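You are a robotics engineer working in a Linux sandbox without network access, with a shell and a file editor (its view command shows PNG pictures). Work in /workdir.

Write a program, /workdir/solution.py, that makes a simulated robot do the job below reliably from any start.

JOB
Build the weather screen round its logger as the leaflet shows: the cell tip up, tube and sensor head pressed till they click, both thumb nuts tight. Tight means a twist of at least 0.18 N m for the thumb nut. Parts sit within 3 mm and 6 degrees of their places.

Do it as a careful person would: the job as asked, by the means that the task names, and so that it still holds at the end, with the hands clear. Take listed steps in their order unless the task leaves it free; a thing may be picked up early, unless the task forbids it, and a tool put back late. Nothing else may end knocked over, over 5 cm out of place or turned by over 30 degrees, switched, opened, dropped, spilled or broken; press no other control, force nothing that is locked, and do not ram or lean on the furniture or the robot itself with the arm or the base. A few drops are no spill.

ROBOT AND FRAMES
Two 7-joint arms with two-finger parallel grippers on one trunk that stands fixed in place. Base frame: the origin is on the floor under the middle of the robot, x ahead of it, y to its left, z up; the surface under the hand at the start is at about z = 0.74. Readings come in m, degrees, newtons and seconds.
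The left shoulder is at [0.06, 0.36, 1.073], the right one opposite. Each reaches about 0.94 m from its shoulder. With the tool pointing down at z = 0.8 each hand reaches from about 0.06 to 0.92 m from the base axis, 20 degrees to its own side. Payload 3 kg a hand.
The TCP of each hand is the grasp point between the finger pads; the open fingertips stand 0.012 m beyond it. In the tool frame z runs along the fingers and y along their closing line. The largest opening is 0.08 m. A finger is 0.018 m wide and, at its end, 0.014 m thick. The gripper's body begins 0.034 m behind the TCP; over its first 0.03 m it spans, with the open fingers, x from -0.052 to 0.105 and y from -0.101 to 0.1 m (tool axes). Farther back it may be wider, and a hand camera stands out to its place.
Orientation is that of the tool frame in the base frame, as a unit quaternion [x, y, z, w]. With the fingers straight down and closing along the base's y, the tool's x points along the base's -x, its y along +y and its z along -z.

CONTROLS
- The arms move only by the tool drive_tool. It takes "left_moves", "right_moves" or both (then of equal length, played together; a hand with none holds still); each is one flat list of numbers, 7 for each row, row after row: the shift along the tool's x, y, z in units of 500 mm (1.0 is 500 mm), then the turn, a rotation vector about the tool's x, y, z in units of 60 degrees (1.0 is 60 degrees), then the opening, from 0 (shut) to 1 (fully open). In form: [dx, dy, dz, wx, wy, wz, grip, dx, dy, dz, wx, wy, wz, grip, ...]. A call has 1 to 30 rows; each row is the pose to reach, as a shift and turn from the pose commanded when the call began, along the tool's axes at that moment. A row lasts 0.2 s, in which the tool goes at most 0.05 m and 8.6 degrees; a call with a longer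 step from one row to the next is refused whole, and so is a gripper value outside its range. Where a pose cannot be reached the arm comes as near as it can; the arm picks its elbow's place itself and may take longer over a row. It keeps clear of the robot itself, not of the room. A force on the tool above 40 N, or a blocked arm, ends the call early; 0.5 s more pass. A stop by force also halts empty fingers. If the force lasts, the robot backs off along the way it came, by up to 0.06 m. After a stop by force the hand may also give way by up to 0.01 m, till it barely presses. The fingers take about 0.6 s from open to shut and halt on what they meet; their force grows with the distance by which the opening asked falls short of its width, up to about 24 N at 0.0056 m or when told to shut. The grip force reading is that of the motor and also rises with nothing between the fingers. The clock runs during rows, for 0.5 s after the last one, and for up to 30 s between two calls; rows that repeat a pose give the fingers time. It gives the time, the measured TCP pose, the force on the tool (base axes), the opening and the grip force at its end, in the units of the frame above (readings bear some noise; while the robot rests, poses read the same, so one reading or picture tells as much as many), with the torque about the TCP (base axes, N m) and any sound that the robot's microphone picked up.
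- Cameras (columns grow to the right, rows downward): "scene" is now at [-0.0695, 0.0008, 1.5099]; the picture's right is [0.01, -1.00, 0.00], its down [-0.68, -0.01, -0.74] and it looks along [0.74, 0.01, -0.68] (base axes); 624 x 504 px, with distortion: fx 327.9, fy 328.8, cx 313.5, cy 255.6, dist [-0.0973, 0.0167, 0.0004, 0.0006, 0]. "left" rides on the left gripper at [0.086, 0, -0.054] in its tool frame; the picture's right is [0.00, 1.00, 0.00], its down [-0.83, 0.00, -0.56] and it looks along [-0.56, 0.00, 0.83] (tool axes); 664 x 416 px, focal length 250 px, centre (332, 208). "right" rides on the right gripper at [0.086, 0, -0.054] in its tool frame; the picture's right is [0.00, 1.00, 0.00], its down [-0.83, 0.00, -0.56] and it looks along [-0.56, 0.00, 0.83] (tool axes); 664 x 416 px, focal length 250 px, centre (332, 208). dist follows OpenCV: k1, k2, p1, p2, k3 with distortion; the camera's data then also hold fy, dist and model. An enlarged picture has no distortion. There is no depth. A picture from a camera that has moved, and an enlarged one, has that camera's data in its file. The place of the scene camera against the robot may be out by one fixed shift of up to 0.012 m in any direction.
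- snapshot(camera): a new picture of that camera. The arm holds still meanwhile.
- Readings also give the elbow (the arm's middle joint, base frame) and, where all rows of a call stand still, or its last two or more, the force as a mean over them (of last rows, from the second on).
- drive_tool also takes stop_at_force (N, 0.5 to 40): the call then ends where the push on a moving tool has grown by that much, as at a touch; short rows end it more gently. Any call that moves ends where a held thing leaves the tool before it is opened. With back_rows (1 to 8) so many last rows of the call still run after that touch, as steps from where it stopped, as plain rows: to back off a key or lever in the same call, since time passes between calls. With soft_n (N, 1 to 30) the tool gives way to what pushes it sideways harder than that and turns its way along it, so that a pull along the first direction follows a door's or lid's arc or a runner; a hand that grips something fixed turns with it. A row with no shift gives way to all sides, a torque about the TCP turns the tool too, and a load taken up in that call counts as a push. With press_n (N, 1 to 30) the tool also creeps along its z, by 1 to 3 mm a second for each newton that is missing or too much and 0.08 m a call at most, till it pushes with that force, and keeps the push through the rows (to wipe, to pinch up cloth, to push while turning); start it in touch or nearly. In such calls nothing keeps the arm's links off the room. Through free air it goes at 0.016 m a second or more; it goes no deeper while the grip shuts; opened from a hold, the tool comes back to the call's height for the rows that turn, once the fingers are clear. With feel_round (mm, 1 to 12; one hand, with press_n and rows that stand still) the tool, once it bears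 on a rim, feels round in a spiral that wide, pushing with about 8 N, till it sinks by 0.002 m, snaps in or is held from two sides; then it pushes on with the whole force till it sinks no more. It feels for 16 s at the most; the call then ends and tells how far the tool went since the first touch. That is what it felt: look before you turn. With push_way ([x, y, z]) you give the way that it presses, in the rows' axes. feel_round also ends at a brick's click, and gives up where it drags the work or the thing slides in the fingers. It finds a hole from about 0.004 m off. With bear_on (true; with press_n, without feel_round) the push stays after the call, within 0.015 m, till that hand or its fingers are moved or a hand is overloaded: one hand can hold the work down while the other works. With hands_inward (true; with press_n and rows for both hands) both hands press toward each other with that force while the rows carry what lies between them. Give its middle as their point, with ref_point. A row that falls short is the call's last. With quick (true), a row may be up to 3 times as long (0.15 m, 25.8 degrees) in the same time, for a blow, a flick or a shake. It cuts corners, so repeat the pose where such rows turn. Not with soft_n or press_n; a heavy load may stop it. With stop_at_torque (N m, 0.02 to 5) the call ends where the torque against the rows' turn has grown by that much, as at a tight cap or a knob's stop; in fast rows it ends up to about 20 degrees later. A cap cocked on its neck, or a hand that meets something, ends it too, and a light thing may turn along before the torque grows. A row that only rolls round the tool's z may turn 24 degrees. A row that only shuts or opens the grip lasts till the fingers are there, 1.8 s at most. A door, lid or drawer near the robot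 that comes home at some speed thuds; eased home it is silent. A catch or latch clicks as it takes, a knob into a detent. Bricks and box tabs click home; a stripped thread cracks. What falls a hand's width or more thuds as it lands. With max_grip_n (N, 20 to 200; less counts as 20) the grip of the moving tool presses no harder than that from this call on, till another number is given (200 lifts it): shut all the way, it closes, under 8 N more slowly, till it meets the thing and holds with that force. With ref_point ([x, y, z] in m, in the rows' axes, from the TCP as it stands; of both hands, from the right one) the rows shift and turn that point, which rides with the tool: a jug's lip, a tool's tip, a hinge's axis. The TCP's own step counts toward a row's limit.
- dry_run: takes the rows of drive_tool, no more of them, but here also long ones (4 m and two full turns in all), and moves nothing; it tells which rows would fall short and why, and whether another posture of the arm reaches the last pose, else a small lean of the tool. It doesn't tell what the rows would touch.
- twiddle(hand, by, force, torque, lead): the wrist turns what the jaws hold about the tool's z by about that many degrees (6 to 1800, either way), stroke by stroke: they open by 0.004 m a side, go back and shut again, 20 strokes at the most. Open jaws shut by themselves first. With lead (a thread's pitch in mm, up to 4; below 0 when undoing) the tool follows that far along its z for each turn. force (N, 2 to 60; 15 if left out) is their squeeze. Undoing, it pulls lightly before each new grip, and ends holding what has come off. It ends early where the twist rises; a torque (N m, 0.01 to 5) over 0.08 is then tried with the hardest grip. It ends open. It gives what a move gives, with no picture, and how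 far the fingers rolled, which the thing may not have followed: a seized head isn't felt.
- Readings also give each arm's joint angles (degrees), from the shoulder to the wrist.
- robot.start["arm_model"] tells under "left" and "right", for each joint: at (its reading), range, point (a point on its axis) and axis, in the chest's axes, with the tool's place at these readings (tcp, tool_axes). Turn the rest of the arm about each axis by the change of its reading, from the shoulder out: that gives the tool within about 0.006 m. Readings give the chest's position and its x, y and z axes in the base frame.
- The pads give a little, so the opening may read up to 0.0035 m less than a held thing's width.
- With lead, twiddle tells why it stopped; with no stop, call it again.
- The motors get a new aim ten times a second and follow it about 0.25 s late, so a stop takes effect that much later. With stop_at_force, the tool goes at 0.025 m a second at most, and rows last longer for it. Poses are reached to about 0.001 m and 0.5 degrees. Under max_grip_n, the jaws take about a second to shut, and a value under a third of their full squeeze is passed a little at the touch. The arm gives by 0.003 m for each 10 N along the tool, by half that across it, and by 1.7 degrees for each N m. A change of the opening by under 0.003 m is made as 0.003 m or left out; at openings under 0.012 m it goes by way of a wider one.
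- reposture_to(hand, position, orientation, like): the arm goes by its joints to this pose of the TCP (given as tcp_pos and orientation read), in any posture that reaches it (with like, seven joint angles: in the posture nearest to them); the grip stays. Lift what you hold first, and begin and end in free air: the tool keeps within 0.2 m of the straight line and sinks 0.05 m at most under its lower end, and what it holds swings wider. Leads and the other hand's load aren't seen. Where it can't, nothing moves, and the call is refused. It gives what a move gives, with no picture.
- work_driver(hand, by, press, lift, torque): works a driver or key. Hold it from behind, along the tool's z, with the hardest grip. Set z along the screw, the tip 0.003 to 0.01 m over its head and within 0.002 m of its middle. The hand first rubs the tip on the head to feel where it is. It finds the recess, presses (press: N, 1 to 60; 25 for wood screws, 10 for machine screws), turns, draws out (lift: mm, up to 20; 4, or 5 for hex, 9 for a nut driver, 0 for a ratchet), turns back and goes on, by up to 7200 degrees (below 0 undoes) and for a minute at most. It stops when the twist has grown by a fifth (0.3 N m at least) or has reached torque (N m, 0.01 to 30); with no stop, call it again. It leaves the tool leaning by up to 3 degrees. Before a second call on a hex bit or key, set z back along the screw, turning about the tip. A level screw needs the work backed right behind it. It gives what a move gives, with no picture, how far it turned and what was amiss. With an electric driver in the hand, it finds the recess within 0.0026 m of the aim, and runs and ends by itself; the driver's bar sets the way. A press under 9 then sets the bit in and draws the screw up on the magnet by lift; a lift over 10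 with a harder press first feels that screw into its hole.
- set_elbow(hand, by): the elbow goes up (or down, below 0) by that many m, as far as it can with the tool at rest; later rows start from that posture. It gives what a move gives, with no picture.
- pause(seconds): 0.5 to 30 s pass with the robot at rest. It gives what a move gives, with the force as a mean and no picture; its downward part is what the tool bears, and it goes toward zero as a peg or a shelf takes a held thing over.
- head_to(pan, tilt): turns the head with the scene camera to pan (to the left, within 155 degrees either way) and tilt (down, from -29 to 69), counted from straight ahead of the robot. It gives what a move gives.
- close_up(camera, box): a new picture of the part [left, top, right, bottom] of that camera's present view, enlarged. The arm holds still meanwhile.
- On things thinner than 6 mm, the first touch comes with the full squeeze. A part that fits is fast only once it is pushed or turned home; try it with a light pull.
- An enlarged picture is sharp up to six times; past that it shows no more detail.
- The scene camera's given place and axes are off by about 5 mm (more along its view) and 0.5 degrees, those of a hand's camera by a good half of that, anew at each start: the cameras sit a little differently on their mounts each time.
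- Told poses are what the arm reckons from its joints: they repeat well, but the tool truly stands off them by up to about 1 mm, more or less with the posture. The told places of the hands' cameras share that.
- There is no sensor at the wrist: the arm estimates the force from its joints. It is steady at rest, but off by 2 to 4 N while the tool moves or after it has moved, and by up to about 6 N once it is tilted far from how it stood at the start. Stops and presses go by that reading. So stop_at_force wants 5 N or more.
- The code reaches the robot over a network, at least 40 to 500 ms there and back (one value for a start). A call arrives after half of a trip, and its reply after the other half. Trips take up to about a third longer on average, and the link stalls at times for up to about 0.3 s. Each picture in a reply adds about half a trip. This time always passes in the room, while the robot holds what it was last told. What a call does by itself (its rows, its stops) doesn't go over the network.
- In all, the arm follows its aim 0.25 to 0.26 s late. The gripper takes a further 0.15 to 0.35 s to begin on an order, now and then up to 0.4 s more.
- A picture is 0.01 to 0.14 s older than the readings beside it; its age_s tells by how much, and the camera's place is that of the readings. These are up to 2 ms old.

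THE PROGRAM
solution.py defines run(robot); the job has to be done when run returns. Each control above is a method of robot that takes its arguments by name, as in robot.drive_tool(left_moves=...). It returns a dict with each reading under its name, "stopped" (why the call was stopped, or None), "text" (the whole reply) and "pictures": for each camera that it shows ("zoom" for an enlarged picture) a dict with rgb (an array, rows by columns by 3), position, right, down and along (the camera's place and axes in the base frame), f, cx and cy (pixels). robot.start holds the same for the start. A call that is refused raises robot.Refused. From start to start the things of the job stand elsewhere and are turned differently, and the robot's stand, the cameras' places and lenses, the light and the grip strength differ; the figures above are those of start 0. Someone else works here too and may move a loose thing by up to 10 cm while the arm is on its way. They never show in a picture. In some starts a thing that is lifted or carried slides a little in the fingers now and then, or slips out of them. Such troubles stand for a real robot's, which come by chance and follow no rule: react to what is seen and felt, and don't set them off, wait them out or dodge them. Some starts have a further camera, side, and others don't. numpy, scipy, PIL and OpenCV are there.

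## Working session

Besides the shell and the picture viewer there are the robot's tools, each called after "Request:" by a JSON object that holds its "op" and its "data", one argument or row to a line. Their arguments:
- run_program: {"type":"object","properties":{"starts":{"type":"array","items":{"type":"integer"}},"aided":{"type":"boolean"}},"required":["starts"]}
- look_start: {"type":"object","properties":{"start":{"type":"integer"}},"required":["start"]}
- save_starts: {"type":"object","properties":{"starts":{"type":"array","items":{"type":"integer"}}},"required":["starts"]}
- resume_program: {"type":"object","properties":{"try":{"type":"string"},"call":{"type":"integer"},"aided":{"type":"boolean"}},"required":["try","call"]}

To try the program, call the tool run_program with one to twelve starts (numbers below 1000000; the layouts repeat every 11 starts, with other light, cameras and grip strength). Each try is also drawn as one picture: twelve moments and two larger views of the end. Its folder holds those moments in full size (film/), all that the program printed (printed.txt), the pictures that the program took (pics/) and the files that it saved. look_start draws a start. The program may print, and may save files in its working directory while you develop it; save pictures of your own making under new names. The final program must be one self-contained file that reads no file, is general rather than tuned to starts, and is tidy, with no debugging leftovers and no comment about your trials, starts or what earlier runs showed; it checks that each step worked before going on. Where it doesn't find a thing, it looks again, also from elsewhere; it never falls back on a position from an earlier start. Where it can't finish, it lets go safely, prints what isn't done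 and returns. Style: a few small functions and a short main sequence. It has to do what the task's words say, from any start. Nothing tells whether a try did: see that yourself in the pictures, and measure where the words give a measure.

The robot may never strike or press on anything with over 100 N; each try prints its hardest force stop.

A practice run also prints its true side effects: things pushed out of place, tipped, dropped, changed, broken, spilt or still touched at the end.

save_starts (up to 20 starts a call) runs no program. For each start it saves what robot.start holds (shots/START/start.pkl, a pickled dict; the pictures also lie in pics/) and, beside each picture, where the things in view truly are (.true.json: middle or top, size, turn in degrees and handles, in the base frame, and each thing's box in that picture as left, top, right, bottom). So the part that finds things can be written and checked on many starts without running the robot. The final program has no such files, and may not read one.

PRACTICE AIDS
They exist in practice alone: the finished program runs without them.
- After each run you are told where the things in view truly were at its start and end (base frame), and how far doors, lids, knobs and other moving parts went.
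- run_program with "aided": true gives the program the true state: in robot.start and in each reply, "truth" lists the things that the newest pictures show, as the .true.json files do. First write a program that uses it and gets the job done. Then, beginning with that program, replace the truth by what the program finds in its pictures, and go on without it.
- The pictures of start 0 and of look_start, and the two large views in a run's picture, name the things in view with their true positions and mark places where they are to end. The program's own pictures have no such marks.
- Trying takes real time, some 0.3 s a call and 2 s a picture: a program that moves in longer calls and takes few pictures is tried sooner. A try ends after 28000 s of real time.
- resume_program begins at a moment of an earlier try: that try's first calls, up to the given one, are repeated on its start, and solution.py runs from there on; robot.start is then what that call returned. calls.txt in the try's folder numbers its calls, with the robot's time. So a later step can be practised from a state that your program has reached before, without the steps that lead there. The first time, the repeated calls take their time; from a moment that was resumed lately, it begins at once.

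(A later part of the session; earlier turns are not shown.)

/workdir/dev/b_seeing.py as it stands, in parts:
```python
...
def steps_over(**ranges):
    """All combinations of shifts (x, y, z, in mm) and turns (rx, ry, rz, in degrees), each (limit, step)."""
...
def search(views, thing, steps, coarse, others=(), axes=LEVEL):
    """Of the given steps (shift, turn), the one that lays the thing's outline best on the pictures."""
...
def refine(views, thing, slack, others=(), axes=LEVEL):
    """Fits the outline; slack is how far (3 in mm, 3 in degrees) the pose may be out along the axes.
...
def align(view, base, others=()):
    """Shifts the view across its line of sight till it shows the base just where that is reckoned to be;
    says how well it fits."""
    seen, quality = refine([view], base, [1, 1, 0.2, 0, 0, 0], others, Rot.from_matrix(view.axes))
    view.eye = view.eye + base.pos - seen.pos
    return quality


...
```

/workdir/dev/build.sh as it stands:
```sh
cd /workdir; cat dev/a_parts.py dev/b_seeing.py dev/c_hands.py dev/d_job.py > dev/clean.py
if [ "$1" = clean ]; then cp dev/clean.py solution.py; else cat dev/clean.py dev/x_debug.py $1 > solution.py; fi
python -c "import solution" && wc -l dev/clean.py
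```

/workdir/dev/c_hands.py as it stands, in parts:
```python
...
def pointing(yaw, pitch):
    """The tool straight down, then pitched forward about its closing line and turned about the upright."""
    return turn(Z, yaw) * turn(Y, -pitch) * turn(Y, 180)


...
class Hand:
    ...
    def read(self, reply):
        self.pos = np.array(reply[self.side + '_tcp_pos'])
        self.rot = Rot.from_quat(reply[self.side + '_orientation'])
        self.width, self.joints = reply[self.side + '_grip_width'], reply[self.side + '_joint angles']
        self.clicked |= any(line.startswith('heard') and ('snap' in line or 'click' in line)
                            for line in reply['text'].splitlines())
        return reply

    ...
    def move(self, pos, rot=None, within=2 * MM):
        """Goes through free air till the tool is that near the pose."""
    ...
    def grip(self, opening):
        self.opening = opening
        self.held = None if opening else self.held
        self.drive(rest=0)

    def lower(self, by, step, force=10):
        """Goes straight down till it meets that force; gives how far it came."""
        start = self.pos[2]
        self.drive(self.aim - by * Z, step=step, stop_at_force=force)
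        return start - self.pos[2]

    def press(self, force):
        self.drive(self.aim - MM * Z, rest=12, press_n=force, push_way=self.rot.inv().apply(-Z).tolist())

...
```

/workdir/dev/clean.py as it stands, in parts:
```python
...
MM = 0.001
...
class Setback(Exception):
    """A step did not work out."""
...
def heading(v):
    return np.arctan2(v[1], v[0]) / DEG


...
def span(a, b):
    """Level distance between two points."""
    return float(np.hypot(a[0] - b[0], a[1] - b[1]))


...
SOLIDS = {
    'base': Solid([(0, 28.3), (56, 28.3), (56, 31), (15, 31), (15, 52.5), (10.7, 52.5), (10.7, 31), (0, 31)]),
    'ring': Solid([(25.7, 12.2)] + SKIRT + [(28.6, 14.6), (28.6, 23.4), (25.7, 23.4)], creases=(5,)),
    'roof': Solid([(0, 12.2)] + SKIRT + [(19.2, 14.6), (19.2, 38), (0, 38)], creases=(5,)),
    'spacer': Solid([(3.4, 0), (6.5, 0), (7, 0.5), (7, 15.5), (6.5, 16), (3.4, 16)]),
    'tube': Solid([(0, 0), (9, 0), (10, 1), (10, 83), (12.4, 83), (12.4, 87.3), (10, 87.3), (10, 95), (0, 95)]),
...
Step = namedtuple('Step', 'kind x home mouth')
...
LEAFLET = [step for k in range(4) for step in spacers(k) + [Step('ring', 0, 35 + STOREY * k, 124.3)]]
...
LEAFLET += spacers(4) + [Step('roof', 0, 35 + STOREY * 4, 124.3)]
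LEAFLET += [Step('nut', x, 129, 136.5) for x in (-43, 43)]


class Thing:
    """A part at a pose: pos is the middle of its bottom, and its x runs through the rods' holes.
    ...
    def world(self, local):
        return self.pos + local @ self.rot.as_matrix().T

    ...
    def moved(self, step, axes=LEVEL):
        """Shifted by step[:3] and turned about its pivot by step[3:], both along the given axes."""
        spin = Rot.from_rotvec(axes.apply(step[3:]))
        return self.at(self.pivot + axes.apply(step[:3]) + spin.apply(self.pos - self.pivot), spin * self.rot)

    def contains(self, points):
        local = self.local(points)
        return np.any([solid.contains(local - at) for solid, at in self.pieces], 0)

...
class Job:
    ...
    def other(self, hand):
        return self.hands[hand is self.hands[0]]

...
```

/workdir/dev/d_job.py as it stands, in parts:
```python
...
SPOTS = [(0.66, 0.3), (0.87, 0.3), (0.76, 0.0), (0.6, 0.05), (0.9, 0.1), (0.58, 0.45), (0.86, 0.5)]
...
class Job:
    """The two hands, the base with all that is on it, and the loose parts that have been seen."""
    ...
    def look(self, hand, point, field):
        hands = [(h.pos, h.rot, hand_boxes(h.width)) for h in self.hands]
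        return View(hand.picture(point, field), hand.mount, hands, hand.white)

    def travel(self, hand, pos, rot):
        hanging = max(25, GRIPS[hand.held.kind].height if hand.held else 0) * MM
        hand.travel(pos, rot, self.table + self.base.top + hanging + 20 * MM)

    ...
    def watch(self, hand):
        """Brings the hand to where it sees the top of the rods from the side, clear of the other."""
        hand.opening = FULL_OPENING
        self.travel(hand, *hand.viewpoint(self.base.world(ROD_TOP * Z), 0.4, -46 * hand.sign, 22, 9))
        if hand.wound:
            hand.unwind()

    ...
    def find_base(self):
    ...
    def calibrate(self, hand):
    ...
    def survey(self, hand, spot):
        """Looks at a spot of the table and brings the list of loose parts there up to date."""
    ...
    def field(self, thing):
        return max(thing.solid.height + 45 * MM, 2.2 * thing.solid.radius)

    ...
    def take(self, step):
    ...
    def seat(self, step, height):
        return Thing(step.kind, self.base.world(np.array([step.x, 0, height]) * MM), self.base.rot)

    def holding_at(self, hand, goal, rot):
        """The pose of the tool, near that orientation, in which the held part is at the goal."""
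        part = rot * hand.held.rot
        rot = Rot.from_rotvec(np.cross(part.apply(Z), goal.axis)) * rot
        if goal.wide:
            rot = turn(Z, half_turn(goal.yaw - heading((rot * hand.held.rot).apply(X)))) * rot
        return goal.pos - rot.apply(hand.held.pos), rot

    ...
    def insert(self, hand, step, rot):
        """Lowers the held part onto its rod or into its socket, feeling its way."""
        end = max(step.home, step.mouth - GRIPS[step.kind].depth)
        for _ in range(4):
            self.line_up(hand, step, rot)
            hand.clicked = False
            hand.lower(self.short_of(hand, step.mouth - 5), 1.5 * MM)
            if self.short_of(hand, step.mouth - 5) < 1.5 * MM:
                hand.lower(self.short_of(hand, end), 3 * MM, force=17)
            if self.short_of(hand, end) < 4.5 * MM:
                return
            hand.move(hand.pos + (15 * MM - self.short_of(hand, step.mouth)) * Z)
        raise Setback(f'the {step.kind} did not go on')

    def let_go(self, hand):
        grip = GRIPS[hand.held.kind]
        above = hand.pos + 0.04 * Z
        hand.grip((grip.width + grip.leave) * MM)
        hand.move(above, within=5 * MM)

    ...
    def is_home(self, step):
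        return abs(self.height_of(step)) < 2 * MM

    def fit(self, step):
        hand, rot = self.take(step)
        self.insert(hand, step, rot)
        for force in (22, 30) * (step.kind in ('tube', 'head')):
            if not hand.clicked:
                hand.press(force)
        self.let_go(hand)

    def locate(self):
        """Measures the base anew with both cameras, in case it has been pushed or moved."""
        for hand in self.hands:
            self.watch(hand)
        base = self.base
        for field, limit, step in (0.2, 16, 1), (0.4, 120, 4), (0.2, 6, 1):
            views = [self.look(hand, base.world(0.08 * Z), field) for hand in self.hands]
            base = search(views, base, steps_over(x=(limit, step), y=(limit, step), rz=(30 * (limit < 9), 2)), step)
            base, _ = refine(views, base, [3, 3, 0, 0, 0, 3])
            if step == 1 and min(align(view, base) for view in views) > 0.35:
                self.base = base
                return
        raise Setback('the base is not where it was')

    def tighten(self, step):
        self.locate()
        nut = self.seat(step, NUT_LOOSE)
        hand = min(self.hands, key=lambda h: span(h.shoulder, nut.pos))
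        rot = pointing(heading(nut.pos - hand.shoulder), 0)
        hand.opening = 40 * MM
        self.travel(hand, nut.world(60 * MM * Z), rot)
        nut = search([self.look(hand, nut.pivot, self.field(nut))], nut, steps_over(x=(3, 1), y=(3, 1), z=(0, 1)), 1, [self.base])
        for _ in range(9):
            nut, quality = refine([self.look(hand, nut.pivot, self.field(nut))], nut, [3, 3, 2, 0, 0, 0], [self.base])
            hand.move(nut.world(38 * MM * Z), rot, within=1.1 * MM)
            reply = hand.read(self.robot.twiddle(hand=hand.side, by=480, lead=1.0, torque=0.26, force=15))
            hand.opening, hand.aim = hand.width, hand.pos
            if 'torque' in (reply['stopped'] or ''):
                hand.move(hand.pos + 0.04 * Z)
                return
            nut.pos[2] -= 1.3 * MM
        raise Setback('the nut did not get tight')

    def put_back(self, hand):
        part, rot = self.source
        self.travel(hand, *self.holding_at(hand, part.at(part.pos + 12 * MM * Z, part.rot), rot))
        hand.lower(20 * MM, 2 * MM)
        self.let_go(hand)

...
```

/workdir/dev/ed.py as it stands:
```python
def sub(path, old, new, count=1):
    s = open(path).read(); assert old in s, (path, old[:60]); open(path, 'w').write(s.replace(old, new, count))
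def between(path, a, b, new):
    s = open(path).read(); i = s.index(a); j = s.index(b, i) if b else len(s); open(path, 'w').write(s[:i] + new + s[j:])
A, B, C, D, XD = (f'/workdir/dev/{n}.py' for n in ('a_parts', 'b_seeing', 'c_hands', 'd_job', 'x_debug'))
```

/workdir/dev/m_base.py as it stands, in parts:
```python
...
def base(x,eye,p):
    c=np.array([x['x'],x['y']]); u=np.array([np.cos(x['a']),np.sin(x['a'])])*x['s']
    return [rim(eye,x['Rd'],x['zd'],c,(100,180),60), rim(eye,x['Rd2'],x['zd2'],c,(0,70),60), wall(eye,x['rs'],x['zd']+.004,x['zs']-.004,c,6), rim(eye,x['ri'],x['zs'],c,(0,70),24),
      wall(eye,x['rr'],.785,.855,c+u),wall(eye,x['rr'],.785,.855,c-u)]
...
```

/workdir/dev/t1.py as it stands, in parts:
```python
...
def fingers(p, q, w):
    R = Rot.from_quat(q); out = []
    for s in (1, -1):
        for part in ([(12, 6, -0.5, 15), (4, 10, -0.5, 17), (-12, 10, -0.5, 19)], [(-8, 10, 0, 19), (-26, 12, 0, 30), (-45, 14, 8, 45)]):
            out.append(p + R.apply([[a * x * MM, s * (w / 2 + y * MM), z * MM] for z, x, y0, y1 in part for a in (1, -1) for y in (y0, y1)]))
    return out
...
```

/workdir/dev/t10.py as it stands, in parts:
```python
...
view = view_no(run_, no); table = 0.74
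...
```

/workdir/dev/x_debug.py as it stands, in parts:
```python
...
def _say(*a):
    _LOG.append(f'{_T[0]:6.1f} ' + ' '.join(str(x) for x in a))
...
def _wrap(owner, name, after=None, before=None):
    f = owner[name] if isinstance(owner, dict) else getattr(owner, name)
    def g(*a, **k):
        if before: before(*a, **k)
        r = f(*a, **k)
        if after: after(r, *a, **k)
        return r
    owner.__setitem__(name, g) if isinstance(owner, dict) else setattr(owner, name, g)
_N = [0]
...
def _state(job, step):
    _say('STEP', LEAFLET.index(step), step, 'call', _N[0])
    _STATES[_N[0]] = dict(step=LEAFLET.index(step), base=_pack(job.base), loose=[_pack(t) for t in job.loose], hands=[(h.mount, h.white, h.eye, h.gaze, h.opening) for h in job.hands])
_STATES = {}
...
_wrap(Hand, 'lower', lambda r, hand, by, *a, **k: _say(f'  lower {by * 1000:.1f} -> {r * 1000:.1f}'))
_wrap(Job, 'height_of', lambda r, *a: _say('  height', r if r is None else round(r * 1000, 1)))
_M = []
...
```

```bash
cd /workdir && cat > /tmp/e.py <<'EOF'
exec(open('/workdir/dev/ed.py').read())
sub(B, """    seen, quality = refine([view], base, [1, 1, 0.2, 0, 0, 0], others, Rot.from_matrix(view.axes))
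""", """    ahead = view.axes @ [*(np.array(view.image.shape[1::-1]) / 2 - view.centre), view.f]
    seen, quality = refine([view], base, [1, 1, 0.2, 0, 0, 0], others, Rot.align_vectors([ahead], [Z])[0])
""")
sub(A, """LEAFLET += [Step('nut', x, 129, 136.5) for x in (-43, 43)]
""", """LEAFLET += [Step('nut', x, 129, 136.5) for x in (-43, 43)]
TIGHT_NUTS = [Step('nut', x, 122.8, 129) for x in (-43, 43)]
CLICKING = ('tube', 'head')
""")
between(D, "    def fit(self, step):", "    def locate(", '''    def push_home(self, hand, step):
        """Presses on the part's top with shut fingers."""
        hand.grip(0)
        hand.move(self.seat(step, step.home).world((SOLIDS[step.kind].height + 25 * MM) * Z), within=1.1 * MM)
        hand.lower(15 * MM, 1.5 * MM)
        hand.press(30)
        hand.move(hand.pos + 0.04 * Z)

    def fit(self, step):
        hand, rot = self.take(step)
        hand.clicked = step.kind not in CLICKING
        self.insert(hand, step, rot)
        if not hand.clicked:
            hand.press(28)
        self.let_go(hand)
        if not hand.clicked:
            self.push_home(hand, step)
        if not hand.clicked:
            raise Setback(f'the {step.kind} did not click')

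''')
sub(D, "            hand.clicked = False\n", "")
between(D, "    def tighten(self, step):", "    def put_back(", '''    def tighten(self, step):
        self.locate()
        nut = self.seat(step, (step.home + step.mouth) / 2)
        hand = min(self.hands, key=lambda h: span(h.shoulder, nut.pos))
        rot = pointing(heading(nut.pos - hand.shoulder), 0)
        hand.opening = 40 * MM
        self.travel(hand, nut.world(63 * MM * Z), rot)
        nut = search([self.look(hand, nut.pivot, self.field(nut))], nut, steps_over(z=(4, 1)), 1, [self.base])
        for _ in range(9):
            nut, _ = refine([self.look(hand, nut.pivot, self.field(nut))], nut, [3, 3, 2, 0, 0, 0], [self.base])
            hand.move(nut.world(38 * MM * Z), rot, within=1.1 * MM)
            reply = hand.read(self.robot.twiddle(hand=hand.side, by=480, lead=1.0, torque=0.26, force=15))
            hand.opening, hand.aim = hand.width, hand.pos
            if 'torque' in (reply['stopped'] or ''):
                hand.move(hand.pos + 0.04 * Z)
                self.locate()
                return
            nut.pos[2] -= 1.3 * MM
        raise Setback('the nut did not get tight')

''')
between(D, "    def put_back(", None, '''    # ------------------------------------------------------------ when a step goes wrong

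    def free(self, hand):
        """Puts what the hand holds back where it came from, and lifts the hand."""
        if hand.held:
            part, rot = self.source
            self.travel(hand, *self.holding_at(hand, part.at(part.pos + 12 * MM * Z, part.rot), rot))
            hand.lower(20 * MM, 2 * MM)
            self.let_go(hand)
        hand.move(hand.pos + 0.04 * Z)

    def recover(self):
        for hand in self.hands:
            self.free(hand)
        self.locate()
        for hand in self.hands:
            for spot in SPOTS[:2]:
                self.survey(hand, spot)
            self.watch(hand)

    def persist(self, action, step):
        """Does a step and sees that its part is home; after a setback, looks round and tries again."""
        for attempt in range(4):
            try:
                if attempt:
                    self.recover()
                if not attempt or step in TIGHT_NUTS or not self.is_home(step):
                    action(step)
                    if not self.is_home(step):
                        raise Setback(f'the {step.kind} is not home')
                return self.base.add(step)
            except (Setback, self.robot.Refused) as setback:
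                last = setback
        raise last

    def get_ready(self):
        for attempt in range(3):
            try:
                self.find_base()
                for hand in self.hands:
                    self.calibrate(hand)
                    for spot in SPOTS[:2]:
                        self.survey(hand, spot)
                return
            except (Setback, self.robot.Refused) as setback:
                last = setback
        raise last

    def stand_clear(self):
        for hand, action in itertools.product(self.hands, (self.free, self.park)):
            try:
                action(hand)
            except (Setback, self.robot.Refused) as setback:
                print('While standing clear:', setback)


def run(robot):
    job = Job(robot)
    to_do = [(job.fit, step) for step in LEAFLET] + [(job.tighten, step) for step in TIGHT_NUTS]
    try:
        job.get_ready()
        while to_do:
            job.persist(*to_do[0])
            del to_do[0]
        print('The weather screen is built.')
    except (Setback, robot.Refused) as setback:
        print(f'Stopped, since {setback}. Not done:', ', '.join(f'{action.__name__} {step.kind}' for action, step in to_do))
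    job.stand_clear()
''')
sub(A, '''    def contains(self, points):
        local = self.local(points)
''', '''    def add(self, step):
        """Takes in the part of this step; one that was there before has only moved."""
        at = np.array([step.x, 0, step.home]) * MM
        same = [solid is SOLIDS[step.kind] and np.linalg.norm(place - at) < 0.01 for solid, place in self.pieces]
        self.pieces = [piece for piece, gone in zip(self.pieces, same) if not gone] + [(SOLIDS[step.kind], at)]

    def contains(self, points):
        local = self.local(points)
''')
sub(XD, """    _say('STEP', LEAFLET.index(step), step, 'call', _N[0])
    _STATES[_N[0]] = dict(step=LEAFLET.index(step),""", """    _say('STEP', (LEAFLET + TIGHT_NUTS).index(step), step, 'call', _N[0], 'q3', [round(h.joints[2]) for h in job.hands])
    _STATES[_N[0]] = dict(step=(LEAFLET + TIGHT_NUTS).index(step),""")
sub(XD, "_M = []\n", "_wrap(Hand, 'unwind', lambda r, hand: _say('  unwound', hand.side, np.array(hand.joints)), lambda hand: _say('  wound', hand.side, np.array(hand.joints)))\n_M = []\n")
sub(XD, "r if r is None else round(r * 1000, 1)", "round(r * 1000, 1)")
EOF
python /tmp/e.py && sh dev/build.sh && sed -n '/def insert/,/def push_home/p' dev/d_job.py
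```

```text
951 dev/clean.py
    def insert(self, hand, step, rot):
        """Lowers the held part onto its rod or into its socket, feeling its way."""
        end = max(step.home, step.mouth - GRIPS[step.kind].depth)
        for _ in range(4):
            self.line_up(hand, step, rot)
            hand.lower(self.short_of(hand, step.mouth - 5), 1.5 * MM)
            if self.short_of(hand, step.mouth - 5) < 1.5 * MM:
                hand.lower(self.short_of(hand, end), 3 * MM, force=17)
            if self.short_of(hand, end) < 4.5 * MM:
                return
            hand.move(hand.pos + (15 * MM - self.short_of(hand, step.mouth)) * Z)
        raise Setback(f'the {step.kind} did not go on')

    def let_go(self, hand):
        grip = GRIPS[hand.held.kind]
        above = hand.pos + 0.04 * Z
        hand.grip((grip.width + grip.leave) * MM)
        hand.move(above, within=5 * MM)

    def height_of(self, step):
        """How high over its home the part of this step is seen; infinite where it is not seen."""
        part = self.seat(step, step.home)
        for hand in sorted(self.hands, key=lambda h: -span(h.pos, part.pos)):
            view = self.look(hand, part.world(part.solid.height / 2 * Z), self.field(part))
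            align(view, self.base, [part])
            seen, quality = refine([view], part, [0.5, 0.5, 4, 1, 1, 1], [self.base])
            if quality > 0.4:
                return seen.pos[2] - part.pos[2]
        return np.inf

    def is_home(self, step):
        return abs(self.height_of(step)) < 2 * MM

    def push_home(self, hand, step):
```

```bash
cd /workdir && cat > /tmp/e.py <<'EOF'
exec(open('/workdir/dev/ed.py').read())
between(A, "    def add(self, step):", "    def contains(self, points):\n        local = self.local", "")
sub(D, "                return self.base.add(step)\n", "                return self.base.pieces.append((SOLIDS[step.kind], np.array([step.x, 0, step.home]) * MM))\n")
sub(D, """        self.locate()
        nut = self.seat(step, (step.home + step.mouth) / 2)
        hand = min(self.hands, key=lambda h: span(h.shoulder, nut.pos))
""", """        nut = self.seat(step, (step.home + step.mouth) / 2)
        self.base.pieces = [(solid, at) for solid, at in self.base.pieces if solid is not nut.solid or at[0] * step.x < 0]
        hand = min(self.hands, key=lambda h: span(h.shoulder, nut.pos))
        self.watch(self.other(hand))
""")
EOF
python /tmp/e.py && sh dev/build.sh && python -m pyflakes dev/clean.py 2>&1 | head
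```

```text
946 dev/clean.py
python3.13: No module named pyflakes
```

Request:
{"op": "run_program", "data": {
  "starts": [44,45,46,47,48,49,50,51,52,53,54,55]
}}

```text
start 44: the program ran to its end; ended at 1033 s after 733 calls; force stops 0; side effects: none; picture: runs/020_start44/film.png
truly, at the start (base frame, m): screen base middle [0.764, -0.023, 0.808], turned -74.0 degrees; louvre ring middle [0.648, 0.175, 0.752], turned -85.0 degrees; louvre ring middle [0.671, 0.38, 0.752], turned -109.0 degrees; louvre ring middle [0.82, 0.162, 0.752], turned -72.0 degrees; louvre ring middle [0.86, 0.354, 0.752], turned -105.0 degrees; screen roof middle [0.806, -0.226, 0.759], turned -79.0 degrees; spacer middle [0.603, -0.176, 0.757], turned -87.0 degrees; spacer middle [0.606, -0.226, 0.757], turned -87.0 degrees; spacer middle [0.61, -0.276, 0.757], turned -87.0 degrees; spacer middle [0.613, -0.326, 0.757], turned -87.0 degrees; spacer middle [0.616, -0.375, 0.757], turned -87.0 degrees; spacer middle [0.653, -0.173, 0.757], turned -87.0 degrees; spacer middle [0.656, -0.223, 0.757], turned -87.0 degrees; spacer middle [0.659, -0.273, 0.757], turned -87.0 degrees; spacer middle [0.662, -0.323, 0.757], turned -87.0 degrees; spacer middle [0.665, -0.372, 0.757], turned -87.0 degrees
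truly, at the end (base frame, m): screen base middle [0.764, -0.023, 0.808], turned -74.0 degrees; louvre ring middle [0.763, -0.022, 0.805], turned -74.0 degrees; louvre ring middle [0.764, -0.022, 0.842], turned -74.0 degrees; louvre ring middle [0.764, -0.022, 0.787], turned -74.0 degrees; louvre ring middle [0.763, -0.022, 0.823], turned -74.0 degrees; screen roof middle [0.806, -0.226, 0.759], turned -79.0 degrees; spacer middle [0.775, -0.064, 0.779], turned -82.0 degrees; spacer middle [0.775, -0.064, 0.797], turned -91.0 degrees; spacer middle [0.937, -0.142, 0.748], turned -87.0 degrees; spacer middle [0.752, 0.019, 0.834], turned -89.0 degrees; spacer middle [0.642, 0.135, 0.746], turned -178.0 degrees; spacer middle [0.753, 0.019, 0.779], turned -87.0 degrees; spacer middle [0.752, 0.019, 0.797], turned -87.0 degrees; spacer middle [0.752, 0.019, 0.816], turned -86.0 degrees; spacer middle [0.775, -0.064, 0.816], turned -86.0 degrees; spacer middle [0.775, -0.064, 0.834], turned -87.0 degrees
Stopped, since the right hand did not get where it was sent (None). Not done: g spacer, g spacer, g roof, g nut, g nut, g nut, g nut
While standing clear: the right hand did not get where it was sent (None)
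While standing clear: the spacer slipped out of the fingers
While standing clear: the left hand did not get where it was sent (None)
cpu 95 ['SETBACK the spacer did not go on call 186', 'SETBACK the spacer is not home call 324', 'SETBACK the spacer slipped out of the fingers call 395', 'SETBACK the ring did not go on call 492', 'SETBACK the ring slipped out of the fingers call 496', 'SETBACK the ring did not go on call 551', 'SETBACK the right hand did not get where it was sent (None) call 711', 'SETBACK the right hand did not get where it was sent (None) call 715', 'SETBACK the right hand did not get where it was sent (None) call 719', 'SETBACK the right hand did not get where it was sent (None) call 723', 'SETBACK the right hand did not get where it was sent (None) call 727', 'SETBACK the spacer slipped out of the fingers call 728']

start 45: the program ran to its end; ended at 1452 s after 748 calls; force stops 0; side effects: none; picture: runs/020_start45/film.png
truly, at the start (base frame, m): screen base middle [0.779, -0.007, 0.808], turned -94.0 degrees; louvre ring middle [0.675, 0.17, 0.752], turned -82.0 degrees; louvre ring middle [0.659, 0.364, 0.752], turned -94.0 degrees; louvre ring middle [0.866, 0.174, 0.752], turned -73.0 degrees; louvre ring middle [0.826, 0.351, 0.752], turned -78.0 degrees; screen roof middle [0.807, -0.198, 0.759], turned -79.0 degrees; spacer middle [0.634, -0.134, 0.757], turned -94.0 degrees; spacer middle [0.63, -0.184, 0.757], turned -94.0 degrees; spacer middle [0.626, -0.234, 0.757], turned -94.0 degrees; spacer middle [0.622, -0.283, 0.757], turned -94.0 degrees; spacer middle [0.618, -0.333, 0.757], turned -94.0 degrees; spacer middle [0.683, -0.138, 0.757], turned -94.0 degrees; spacer middle [0.68, -0.188, 0.757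], turned -94.0 degrees; spacer middle [0.676, -0.237, 0.757], turned -94.0 degrees; spacer middle [0.672, -0.287, 0.757], turned -94.0 degrees; spacer middle [0.668, -0.337, 0.757], turned -94.0 degrees
truly, at the end (base frame, m): screen base middle [0.777, -0.013, 0.808], turned -94.0 degrees; louvre ring middle [0.777, -0.012, 0.805], turned -94.0 degrees; louvre ring middle [0.777, -0.012, 0.842], turned -94.0 degrees; louvre ring middle [0.777, -0.013, 0.787], turned -94.0 degrees; louvre ring middle [0.777, -0.013, 0.824], turned -93.0 degrees; screen roof middle [0.777, -0.012, 0.868], turned -94.0 degrees; spacer middle [0.774, -0.055, 0.779], turned -87.0 degrees; spacer middle [0.774, -0.056, 0.797], turned -86.0 degrees; spacer middle [0.779, 0.03, 0.779], turned -88.0 degrees; spacer middle [0.78, 0.03, 0.797], turned -92.0 degrees; spacer middle [0.78, 0.031, 0.816], turned -86.0 degrees; thumb nut middle [0.779, 0.03, 0.882], turned -168.0 degrees; thumb nut middle [0.774, -0.055, 0.882], turned -152.0 degrees; spacer board middle [0.65, -0.235, 0.747], turned -95.0 degrees; logger board middle [0.827, -0.405, 0.753], turned -112.0 degrees
The weather screen is built.
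cpu 75 ['SETBACK the right hand did not get where it was sent (None) call 375', 'SETBACK the right hand did not get where it was sent (None) call 460', 'SETBACK the base is not where it was call 537', 'SETBACK the base is not where it was call 653']

start 46: the program ran to its end; ended at 1474 s after 838 calls; force stops 0; side effects: none; picture: runs/020_start46/film.png
truly, at the start (base frame, m): screen base middle [0.745, -0.023, 0.808], turned -98.0 degrees; louvre ring middle [0.665, 0.161, 0.752], turned -89.0 degrees; louvre ring middle [0.676, 0.346, 0.752], turned -96.0 degrees; louvre ring middle [0.896, 0.171, 0.752], turned -69.0 degrees; louvre ring middle [0.854, 0.384, 0.752], turned -100.0 degrees; screen roof middle [0.85, -0.205, 0.759], turned -106.0 degrees; spacer middle [0.603, -0.189, 0.757], turned -89.0 degrees; spacer middle [0.604, -0.239, 0.757], turned -89.0 degrees; spacer middle [0.605, -0.289, 0.757], turned -89.0 degrees; spacer middle [0.606, -0.339, 0.757], turned -89.0 degrees; spacer middle [0.607, -0.389, 0.757], turned -89.0 degrees; spacer middle [0.653, -0.188, 0.757], turned -89.0 degrees; spacer middle [0.654, -0.238, 0.757], turned -89.0 degrees; spacer middle [0.655, -0.288, 0.757], turned -89.0 degrees; spacer middle [0.656, -0.338, 0.757], turned -89.0 degrees; spacer middle [0.657, -0.388, 0.757], turned -89.0 degrees
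truly, at the end (base frame, m): screen base middle [0.744, -0.022, 0.808], turned -99.0 degrees; louvre ring middle [0.745, -0.022, 0.787], turned -99.0 degrees; louvre ring middle [0.745, -0.022, 0.824], turned -99.0 degrees; louvre ring middle [0.745, -0.022, 0.805], turned -99.0 degrees; louvre ring middle [0.745, -0.022, 0.842], turned -99.0 degrees; screen roof middle [0.745, -0.021, 0.868], turned -100.0 degrees; spacer middle [0.737, -0.064, 0.779], turned -88.0 degrees; spacer middle [0.738, -0.064, 0.797], turned -86.0 degrees; spacer middle [0.738, -0.065, 0.816], turned -90.0 degrees; spacer middle [0.737, -0.065, 0.834], turned -90.0 degrees; spacer middle [0.738, -0.064, 0.853], turned -17.0 degrees; spacer middle [0.751, 0.02, 0.779], turned -89.0 degrees; spacer middle [0.751, 0.021, 0.797], turned -90.0 degrees; spacer middle [0.751, 0.02, 0.816], turned -90.0 degrees; spacer middle [0.751, 0.02, 0.834], turned -92.0 degrees; spacer middle [0.751, 0.02, 0.853], turned -26.0 degrees
The weather screen is built.
cpu 86 ['SETBACK the cell did not go on call 346', 'SETBACK the cell did not go on call 408', 'SETBACK the spacer did not go on call 529', 'SETBACK the spacer did not go on call 593', 'SETBACK the spacer did not go on call 659']

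start 47: the program ran to its end; ended at 1035 s after 502 calls; force stops 0; side effects: none; picture: runs/020_start47/film.png
truly, at the start (base frame, m): screen base middle [0.77, -0.018, 0.808], turned -96.0 degrees; louvre ring middle [0.649, 0.16, 0.752], turned -82.0 degrees; louvre ring middle [0.669, 0.332, 0.752], turned -102.0 degrees; louvre ring middle [0.839, 0.166, 0.752], turned -78.0 degrees; louvre ring middle [0.856, 0.367, 0.752], turned -94.0 degrees; screen roof middle [0.848, -0.204, 0.759], turned -90.0 degrees; spacer middle [0.643, -0.163, 0.757], turned -100.0 degrees; spacer middle [0.634, -0.212, 0.757], turned -100.0 degrees; spacer middle [0.625, -0.262, 0.757], turned -100.0 degrees; spacer middle [0.616, -0.311, 0.757], turned -100.0 degrees; spacer middle [0.607, -0.36, 0.757], turned -100.0 degrees; spacer middle [0.693, -0.172, 0.757], turned -100.0 degrees; spacer middle [0.684, -0.221, 0.757], turned -100.0 degrees; spacer middle [0.675, -0.271, 0.757], turned -100.0 degrees; spacer middle [0.666, -0.32, 0.757], turned -100.0 degrees; spacer middle [0.657, -0.369, 0.757], turned -100.0 degrees
truly, at the end (base frame, m): screen base middle [0.769, -0.018, 0.808], turned -96.0 degrees; louvre ring middle [0.77, -0.018, 0.805], turned -96.0 degrees; louvre ring middle [0.769, -0.017, 0.824], turned -96.0 degrees; louvre ring middle [0.77, -0.018, 0.787], turned -96.0 degrees; louvre ring middle [0.769, -0.018, 0.842], turned -97.0 degrees; screen roof middle [0.769, -0.017, 0.868], turned -97.0 degrees; spacer middle [0.764, -0.06, 0.779], turned -91.0 degrees; spacer middle [0.765, -0.061, 0.797], turned -90.0 degrees; spacer middle [0.764, -0.06, 0.816], turned -92.0 degrees; spacer middle [0.764, -0.06, 0.834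], turned -89.0 degrees; spacer middle [0.765, -0.06, 0.853], turned -22.0 degrees; spacer middle [0.774, 0.025, 0.779], turned -91.0 degrees; spacer middle [0.774, 0.025, 0.797], turned -91.0 degrees; spacer middle [0.774, 0.025, 0.816], turned -91.0 degrees; spacer middle [0.774, 0.025, 0.834], turned -91.0 degrees; spacer middle [0.774, 0.025, 0.853], turned -31.0 degrees
The weather screen is built.
cpu 32 []

start 48: the program ran to its end; ended at 1041 s after 519 calls; force stops 0; side effects: none; picture: runs/020_start48/film.png
truly, at the start (base frame, m): screen base middle [0.744, -0.012, 0.808], turned -79.0 degrees; louvre ring middle [0.647, 0.179, 0.752], turned -88.0 degrees; louvre ring middle [0.668, 0.364, 0.752], turned -122.0 degrees; louvre ring middle [0.835, 0.158, 0.752], turned -89.0 degrees; louvre ring middle [0.877, 0.33, 0.752], turned -103.0 degrees; screen roof middle [0.846, -0.205, 0.759], turned -105.0 degrees; spacer middle [0.625, -0.188, 0.757], turned -85.0 degrees; spacer middle [0.629, -0.238, 0.757], turned -85.0 degrees; spacer middle [0.634, -0.288, 0.757], turned -85.0 degrees; spacer middle [0.639, -0.337, 0.757], turned -85.0 degrees; spacer middle [0.643, -0.387, 0.757], turned -85.0 degrees; spacer middle [0.675, -0.183, 0.757], turned -85.0 degrees; spacer middle [0.679, -0.233, 0.757], turned -85.0 degrees; spacer middle [0.684, -0.283, 0.757], turned -85.0 degrees; spacer middle [0.688, -0.333, 0.757], turned -85.0 degrees; spacer middle [0.693, -0.383, 0.757], turned -85.0 degrees
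truly, at the end (base frame, m): screen base middle [0.744, -0.012, 0.808], turned -79.0 degrees; louvre ring middle [0.744, -0.012, 0.805], turned -79.0 degrees; louvre ring middle [0.744, -0.012, 0.842], turned -79.0 degrees; louvre ring middle [0.744, -0.012, 0.787], turned -79.0 degrees; louvre ring middle [0.744, -0.012, 0.824], turned -80.0 degrees; screen roof middle [0.745, -0.011, 0.868], turned -79.0 degrees; spacer middle [0.752, -0.054, 0.779], turned -86.0 degrees; spacer middle [0.752, -0.054, 0.797], turned -86.0 degrees; spacer middle [0.752, -0.054, 0.816], turned -86.0 degrees; spacer middle [0.752, -0.054, 0.834], turned -87.0 degrees; spacer middle [0.736, 0.03, 0.779], turned -90.0 degrees; spacer middle [0.736, 0.03, 0.797], turned -87.0 degrees; spacer middle [0.736, 0.03, 0.816], turned -88.0 degrees; spacer middle [0.736, 0.03, 0.834], turned -86.0 degrees; logger cell middle [0.744, -0.012, 0.863], turned -77.0 degrees; logger tube middle [0.744, -0.012, 0.818], turned -76.0 degrees
The weather screen is built.
cpu 32 []

start 49: the program ran to its end; ended at 1016 s after 577 calls; force stops 0; side effects: none; picture: runs/020_start49/film.png
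truly, at the start (base frame, m): screen base middle [0.746, -0.009, 0.808], turned -89.0 degrees; louvre ring middle [0.658, 0.167, 0.752], turned -76.0 degrees; louvre ring middle [0.673, 0.339, 0.752], turned -93.0 degrees; louvre ring middle [0.84, 0.164, 0.752], turned -75.0 degrees; louvre ring middle [0.869, 0.375, 0.752], turned -79.0 degrees; screen roof middle [0.791, -0.255, 0.759], turned -90.0 degrees; spacer middle [0.617, -0.209, 0.757], turned -91.0 degrees; spacer middle [0.616, -0.259, 0.757], turned -91.0 degrees; spacer middle [0.615, -0.309, 0.757], turned -91.0 degrees; spacer middle [0.614, -0.359, 0.757], turned -91.0 degrees; spacer middle [0.613, -0.409, 0.757], turned -91.0 degrees; spacer middle [0.667, -0.21, 0.757], turned -91.0 degrees; spacer middle [0.666, -0.26, 0.757], turned -91.0 degrees; spacer middle [0.665, -0.31, 0.757], turned -91.0 degrees; spacer middle [0.664, -0.36, 0.757], turned -91.0 degrees; spacer middle [0.663, -0.41, 0.757], turned -91.0 degrees
truly, at the end (base frame, m): screen base middle [0.755, 0.009, 0.808], turned -89.0 degrees; louvre ring middle [0.624, 0.0, 0.752], turned -77.0 degrees; louvre ring middle [0.756, 0.009, 0.805], turned -89.0 degrees; louvre ring middle [0.756, 0.009, 0.787], turned -89.0 degrees; louvre ring middle [0.756, 0.009, 0.823], turned -89.0 degrees; screen roof middle [0.791, -0.255, 0.759], turned -90.0 degrees; spacer middle [0.756, -0.033, 0.779], turned -92.0 degrees; spacer middle [0.756, -0.034, 0.797], turned -90.0 degrees; spacer middle [0.756, -0.034, 0.816], turned -91.0 degrees; spacer middle [0.756, -0.034, 0.834], turned -91.0 degrees; spacer middle [0.613, -0.409, 0.757], turned -91.0 degrees; spacer middle [0.755, 0.052, 0.779], turned -90.0 degrees; spacer middle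 [0.755, 0.052, 0.797], turned -91.0 degrees; spacer middle [0.755, 0.052, 0.816], turned -91.0 degrees; spacer middle [0.755, 0.052, 0.834], turned -91.0 degrees; spacer middle [0.663, -0.41, 0.757], turned -91.0 degrees
Stopped, since no ring was found within reach. Not done: g ring, g tube, g cell, g head, g spacer, g spacer, g roof, g nut, g nut, g nut, g nut
cpu 211 ['SETBACK the ring slipped out of the fingers call 102', 'SETBACK the ring slipped out of the fingers call 187', 'SETBACK the ring slipped out of the fingers call 213', 'SETBACK no ring was found within reach call 391', 'SETBACK no ring was found within reach call 451', 'SETBACK no ring was found within reach call 512', 'SETBACK no ring was found within reach call 573']

start 50: the program ran to its end; ended at 1039 s after 670 calls; force stops 0; side effects: none; picture: runs/020_start50/film.png
truly, at the start (base frame, m): screen base middle [0.788, -0.02, 0.808], turned -79.0 degrees; louvre ring middle [0.667, 0.161, 0.752], turned -81.0 degrees; louvre ring middle [0.666, 0.337, 0.752], turned -98.0 degrees; louvre ring middle [0.845, 0.17, 0.752], turned -70.0 degrees; louvre ring middle [0.826, 0.366, 0.752], turned -83.0 degrees; screen roof middle [0.808, -0.203, 0.759], turned -77.0 degrees; spacer middle [0.607, -0.129, 0.757], turned -88.0 degrees; spacer middle [0.609, -0.179, 0.757], turned -88.0 degrees; spacer middle [0.611, -0.229, 0.757], turned -88.0 degrees; spacer middle [0.613, -0.279, 0.757], turned -88.0 degrees; spacer middle [0.615, -0.329, 0.757], turned -88.0 degrees; spacer middle [0.657, -0.127, 0.757], turned -88.0 degrees; spacer middle [0.659, -0.177, 0.757], turned -88.0 degrees; spacer middle [0.661, -0.227, 0.757], turned -88.0 degrees; spacer middle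 [0.663, -0.277, 0.757], turned -88.0 degrees; spacer middle [0.665, -0.327, 0.757], turned -88.0 degrees
truly, at the end (base frame, m): screen base middle [0.788, -0.02, 0.808], turned -79.0 degrees; louvre ring middle [0.789, -0.019, 0.805], turned -79.0 degrees; louvre ring middle [0.789, -0.019, 0.823], turned -79.0 degrees; louvre ring middle [0.788, -0.019, 0.787], turned -79.0 degrees; louvre ring middle [0.789, -0.02, 0.842], turned -79.0 degrees; screen roof middle [0.808, -0.203, 0.759], turned -77.0 degrees; spacer middle [0.78, 0.023, 0.797], turned -93.0 degrees; spacer middle [0.796, -0.062, 0.797], turned -90.0 degrees; spacer middle [0.797, -0.062, 0.816], turned -88.0 degrees; spacer middle [0.796, -0.062, 0.834], turned -88.0 degrees; spacer middle [0.612, -0.328, 0.757], turned -89.0 degrees; spacer middle [0.78, 0.023, 0.779], turned -87.0 degrees; spacer middle [0.797, -0.062, 0.779], turned -102.0 degrees; spacer middle [0.78, 0.023, 0.816], turned -88.0 degrees; spacer middle [0.78, 0.023, 0.834], turned -90.0 degrees; spacer middle [0.66, -0.326, 0.757], turned -90.0 degrees
Stopped, since the spacer did not go on. Not done: g spacer, g spacer, g roof, g nut, g nut, g nut, g nut
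cpu 80 ['SETBACK the ring slipped out of the fingers call 215', 'SETBACK the spacer did not go on call 292', 'SETBACK the spacer did not go on call 493', 'SETBACK the base is not where it was call 534', 'SETBACK the spacer did not go on call 597', 'SETBACK the spacer did not go on call 659']

start 51: the program ran to its end; ended at 1046 s after 511 calls; force stops 0; side effects: none; picture: runs/020_start51/film.png
truly, at the start (base frame, m): screen base middle [0.746, -0.01, 0.808], turned -84.0 degrees; louvre ring middle [0.675, 0.17, 0.752], turned -82.0 degrees; louvre ring middle [0.688, 0.368, 0.752], turned -90.0 degrees; louvre ring middle [0.845, 0.17, 0.752], turned -70.0 degrees; louvre ring middle [0.851, 0.389, 0.752], turned -76.0 degrees; screen roof middle [0.859, -0.219, 0.759], turned -81.0 degrees; spacer middle [0.656, -0.15, 0.757], turned -97.0 degrees; spacer middle [0.651, -0.199, 0.757], turned -97.0 degrees; spacer middle [0.645, -0.249, 0.757], turned -97.0 degrees; spacer middle [0.639, -0.299, 0.757], turned -97.0 degrees; spacer middle [0.633, -0.348, 0.757], turned -97.0 degrees; spacer middle [0.706, -0.155, 0.757], turned -97.0 degrees; spacer middle [0.7, -0.205, 0.757], turned -97.0 degrees; spacer middle [0.695, -0.255, 0.757], turned -97.0 degrees; spacer middle [0.689, -0.304, 0.757], turned -97.0 degrees; spacer middle [0.683, -0.354, 0.757], turned -97.0 degrees
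truly, at the end (base frame, m): screen base middle [0.746, -0.009, 0.808], turned -84.0 degrees; louvre ring middle [0.746, -0.009, 0.787], turned -83.0 degrees; louvre ring middle [0.745, -0.009, 0.824], turned -84.0 degrees; louvre ring middle [0.746, -0.008, 0.805], turned -83.0 degrees; louvre ring middle [0.746, -0.01, 0.842], turned -83.0 degrees; screen roof middle [0.746, -0.008, 0.868], turned -84.0 degrees; spacer middle [0.75, -0.052, 0.779], turned -89.0 degrees; spacer middle [0.75, -0.052, 0.797], turned -89.0 degrees; spacer middle [0.75, -0.052, 0.816], turned -89.0 degrees; spacer middle [0.75, -0.052, 0.834], turned -89.0 degrees; spacer middle [0.75, -0.051, 0.853], turned -159.0 degrees; spacer middle [0.74, 0.033, 0.779], turned -94.0 degrees; spacer middle [0.741, 0.034, 0.797], turned -88.0 degrees; spacer middle [0.741, 0.034, 0.816], turned -89.0 degrees; spacer middle [0.741, 0.034, 0.834], turned -89.0 degrees; spacer middle [0.741, 0.034, 0.853], turned -12.0 degrees
The weather screen is built.
cpu 31 []

start 52: the program ran to its end; ended at 1262 s after 623 calls; force stops 0; side effects: none; picture: runs/020_start52/film.png
truly, at the start (base frame, m): screen base middle [0.743, -0.029, 0.808], turned -89.0 degrees; louvre ring middle [0.645, 0.143, 0.752], turned -78.0 degrees; louvre ring middle [0.689, 0.346, 0.752], turned -91.0 degrees; louvre ring middle [0.84, 0.16, 0.752], turned -90.0 degrees; louvre ring middle [0.912, 0.319, 0.752], turned -80.0 degrees; screen roof middle [0.818, -0.226, 0.759], turned -60.0 degrees; spacer middle [0.627, -0.169, 0.757], turned -91.0 degrees; spacer middle [0.626, -0.219, 0.757], turned -91.0 degrees; spacer middle [0.626, -0.269, 0.757], turned -91.0 degrees; spacer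 middle [0.625, -0.319, 0.757], turned -91.0 degrees; spacer middle [0.625, -0.369, 0.757], turned -91.0 degrees; spacer middle [0.677, -0.17, 0.757], turned -91.0 degrees; spacer middle [0.676, -0.22, 0.757], turned -91.0 degrees; spacer middle [0.676, -0.27, 0.757], turned -91.0 degrees; spacer middle [0.675, -0.32, 0.757], turned -91.0 degrees; spacer middle [0.675, -0.37, 0.757], turned -91.0 degrees
truly, at the end (base frame, m): screen base middle [0.742, -0.028, 0.808], turned -89.0 degrees; louvre ring middle [0.743, -0.028, 0.787], turned -89.0 degrees; louvre ring middle [0.742, -0.028, 0.824], turned -90.0 degrees; louvre ring middle [0.743, -0.028, 0.805], turned -89.0 degrees; louvre ring middle [0.742, -0.029, 0.842], turned -89.0 degrees; screen roof middle [0.743, -0.028, 0.868], turned -89.0 degrees; spacer middle [0.743, -0.071, 0.779], turned -91.0 degrees; spacer middle [0.743, -0.072, 0.797], turned -91.0 degrees; spacer middle [0.743, -0.071, 0.816], turned -91.0 degrees; spacer middle [0.742, 0.014, 0.779], turned -91.0 degrees; spacer middle [0.742, 0.014, 0.797], turned -91.0 degrees; spacer middle [0.742, 0.014, 0.816], turned -91.0 degrees; spacer middle [0.742, 0.014, 0.834], turned -91.0 degrees; logger cell middle [0.743, -0.028, 0.863], turned -105.0 degrees; logger tube middle [0.742, -0.028, 0.818], turned -104.0 degrees; sensor head middle [0.742, -0.028, 0.869], turned -104.0 degrees
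The weather screen is built.
cpu 54 ['SETBACK the spacer did not go on call 386', 'SETBACK the spacer did not go on call 451']

start 53: the program ran to its end; ended at 1583 s after 837 calls; force stops 0; side effects: none; picture: runs/020_start53/film.png
truly, at the start (base frame, m): screen base middle [0.754, -0.026, 0.808], turned -102.0 degrees; louvre ring middle [0.671, 0.173, 0.752], turned -92.0 degrees; louvre ring middle [0.656, 0.35, 0.752], turned -105.0 degrees; louvre ring middle [0.839, 0.171, 0.752], turned -69.0 degrees; louvre ring middle [0.85, 0.378, 0.752], turned -101.0 degrees; screen roof middle [0.913, -0.172, 0.759], turned -89.0 degrees; spacer middle [0.646, -0.2, 0.757], turned -100.0 degrees; spacer middle [0.638, -0.25, 0.757], turned -100.0 degrees; spacer middle [0.63, -0.299, 0.757], turned -100.0 degrees; spacer middle [0.621, -0.348, 0.757], turned -100.0 degrees; spacer middle [0.613, -0.398, 0.757], turned -100.0 degrees; spacer middle [0.695, -0.209, 0.757], turned -100.0 degrees; spacer middle [0.687, -0.258, 0.757], turned -100.0 degrees; spacer middle [0.679, -0.307, 0.757], turned -100.0 degrees; spacer middle [0.671, -0.357, 0.757], turned -100.0 degrees; spacer middle [0.662, -0.406, 0.757], turned -100.0 degrees
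truly, at the end (base frame, m): screen base middle [0.754, -0.026, 0.808], turned -102.0 degrees; louvre ring middle [0.754, -0.025, 0.805], turned -103.0 degrees; louvre ring middle [0.754, -0.025, 0.823], turned -101.0 degrees; louvre ring middle [0.754, -0.025, 0.787], turned -101.0 degrees; louvre ring middle [0.755, -0.025, 0.841], turned -102.0 degrees; screen roof middle [0.913, -0.172, 0.759], turned -89.0 degrees; spacer middle [0.746, -0.068, 0.779], turned -89.0 degrees; spacer middle [0.745, -0.067, 0.797], turned -91.0 degrees; spacer middle [0.746, -0.067, 0.816], turned -92.0 degrees; spacer middle [0.763, 0.017, 0.852], turned -37.0 degrees; spacer middle [0.763, 0.017, 0.779], turned -90.0 degrees; spacer middle [0.763, 0.016, 0.797], turned -89.0 degrees; spacer middle [0.763, 0.017, 0.816], turned -91.0 degrees; spacer middle [0.763, 0.017, 0.834], turned -91.0 degrees; spacer middle [0.631, -0.423, 0.755], turned 90.0 degrees; logger cell middle [0.754, -0.025, 0.863], turned -77.0 degrees
Stopped, since the spacer did not stay where it was seen. Not done: g spacer, g roof, g nut, g nut, g nut, g nut
cpu 244 ['SETBACK the ring slipped out of the fingers call 150', 'SETBACK the spacer slipped out of the fingers call 376', 'SETBACK the spacer does not sit right in the fingers call 508', 'SETBACK the spacer did not go on call 653', 'SETBACK the spacer did not stay where it was seen call 746', 'SETBACK the spacer did not stay where it was seen call 833']

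start 54: the program ran to its end; ended at 1104 s after 533 calls; force stops 0; side effects: none; picture: runs/020_start54/film.png
truly, at the start (base frame, m): screen base middle [0.742, -0.019, 0.808], turned -92.0 degrees; louvre ring middle [0.647, 0.152, 0.752], turned -85.0 degrees; louvre ring middle [0.668, 0.37, 0.752], turned -120.0 degrees; louvre ring middle [0.828, 0.156, 0.752], turned -74.0 degrees; louvre ring middle [0.855, 0.376, 0.752], turned -91.0 degrees; screen roof middle [0.88, -0.247, 0.759], turned -100.0 degrees; spacer middle [0.658, -0.186, 0.757], turned -98.0 degrees; spacer middle [0.651, -0.235, 0.757], turned -98.0 degrees; spacer middle [0.644, -0.285, 0.757], turned -98.0 degrees; spacer middle [0.637, -0.334, 0.757], turned -98.0 degrees; spacer middle [0.63, -0.384, 0.757], turned -98.0 degrees; spacer middle [0.707, -0.193, 0.757], turned -98.0 degrees; spacer middle [0.7, -0.242, 0.757], turned -98.0 degrees; spacer middle [0.693, -0.292, 0.757], turned -98.0 degrees; spacer middle [0.686, -0.341, 0.757], turned -98.0 degrees; spacer middle [0.679, -0.391, 0.757], turned -98.0 degrees
truly, at the end (base frame, m): screen base middle [0.742, -0.019, 0.808], turned -92.0 degrees; louvre ring middle [0.742, -0.019, 0.787], turned -91.0 degrees; louvre ring middle [0.742, -0.019, 0.824], turned -91.0 degrees; louvre ring middle [0.742, -0.019, 0.805], turned -91.0 degrees; louvre ring middle [0.742, -0.019, 0.842], turned -92.0 degrees; screen roof middle [0.742, -0.018, 0.868], turned -93.0 degrees; spacer middle [0.741, -0.062, 0.779], turned -89.0 degrees; spacer middle [0.744, 0.024, 0.779], turned -91.0 degrees; spacer middle [0.744, 0.024, 0.797], turned -90.0 degrees; thumb nut middle [0.744, 0.024, 0.882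], turned -129.0 degrees; thumb nut middle [0.741, -0.062, 0.882], turned -130.0 degrees; spacer board middle [0.668, -0.288, 0.747], turned -98.0 degrees; logger board middle [0.844, -0.399, 0.753], turned -90.0 degrees
The weather screen is built.
cpu 41 ['SETBACK the ring slipped out of the fingers call 104']

start 55: the program ran to its end; ended at 822 s after 595 calls; force stops 0; side effects: none; picture: runs/020_start55/film.png
truly, at the start (base frame, m): screen base middle [0.764, -0.023, 0.808], turned -74.0 degrees; louvre ring middle [0.648, 0.175, 0.752], turned -85.0 degrees; louvre ring middle [0.671, 0.38, 0.752], turned -109.0 degrees; louvre ring middle [0.82, 0.162, 0.752], turned -72.0 degrees; louvre ring middle [0.86, 0.353, 0.752], turned -105.0 degrees; screen roof middle [0.806, -0.226, 0.759], turned -79.0 degrees; spacer middle [0.603, -0.176, 0.757], turned -87.0 degrees; spacer middle [0.606, -0.226, 0.757], turned -87.0 degrees; spacer middle [0.609, -0.276, 0.757], turned -87.0 degrees; spacer middle [0.612, -0.326, 0.757], turned -87.0 degrees; spacer middle [0.615, -0.376, 0.757], turned -87.0 degrees; spacer middle [0.653, -0.173, 0.757], turned -87.0 degrees; spacer middle [0.656, -0.223, 0.757], turned -87.0 degrees; spacer middle [0.659, -0.273, 0.757], turned -87.0 degrees; spacer middle [0.662, -0.323, 0.757], turned -87.0 degrees; spacer middle [0.665, -0.373, 0.757], turned -87.0 degrees
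truly, at the end (base frame, m): screen base middle [0.764, -0.023, 0.808], turned -75.0 degrees; louvre ring middle [0.765, -0.023, 0.805], turned -75.0 degrees; louvre ring middle [0.671, 0.38, 0.752], turned -109.0 degrees; louvre ring middle [0.765, -0.023, 0.787], turned -75.0 degrees; louvre ring middle [0.765, -0.023, 0.823], turned -75.0 degrees; screen roof middle [0.806, -0.226, 0.759], turned -79.0 degrees; spacer middle [0.776, -0.064, 0.779], turned -88.0 degrees; spacer middle [0.776, -0.065, 0.797], turned -88.0 degrees; spacer middle [0.776, -0.065, 0.816], turned -88.0 degrees; spacer middle [0.613, -0.326, 0.757], turned -86.0 degrees; spacer middle [0.616, -0.376, 0.757], turned -86.0 degrees; spacer middle [0.753, 0.018, 0.779], turned -88.0 degrees; spacer middle [0.753, 0.018, 0.797], turned -91.0 degrees; spacer middle [0.753, 0.018, 0.816], turned -88.0 degrees; spacer middle [0.664, -0.323, 0.757], turned -87.0 degrees; spacer middle [0.666, -0.373, 0.757], turned -86.0 degrees
Stopped, since the spacer did not go on. Not done: g spacer, g spacer, g ring, g tube, g cell, g head, g spacer, g spacer, g roof, g nut, g nut, g nut, g nut
cpu 77 ['SETBACK the ring slipped out of the fingers call 90', 'SETBACK the spacer did not go on call 184', 'SETBACK the spacer did not go on call 397', 'SETBACK the spacer did not go on call 459', 'SETBACK the spacer did not go on call 522', 'SETBACK the spacer did not go on call 584']
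```

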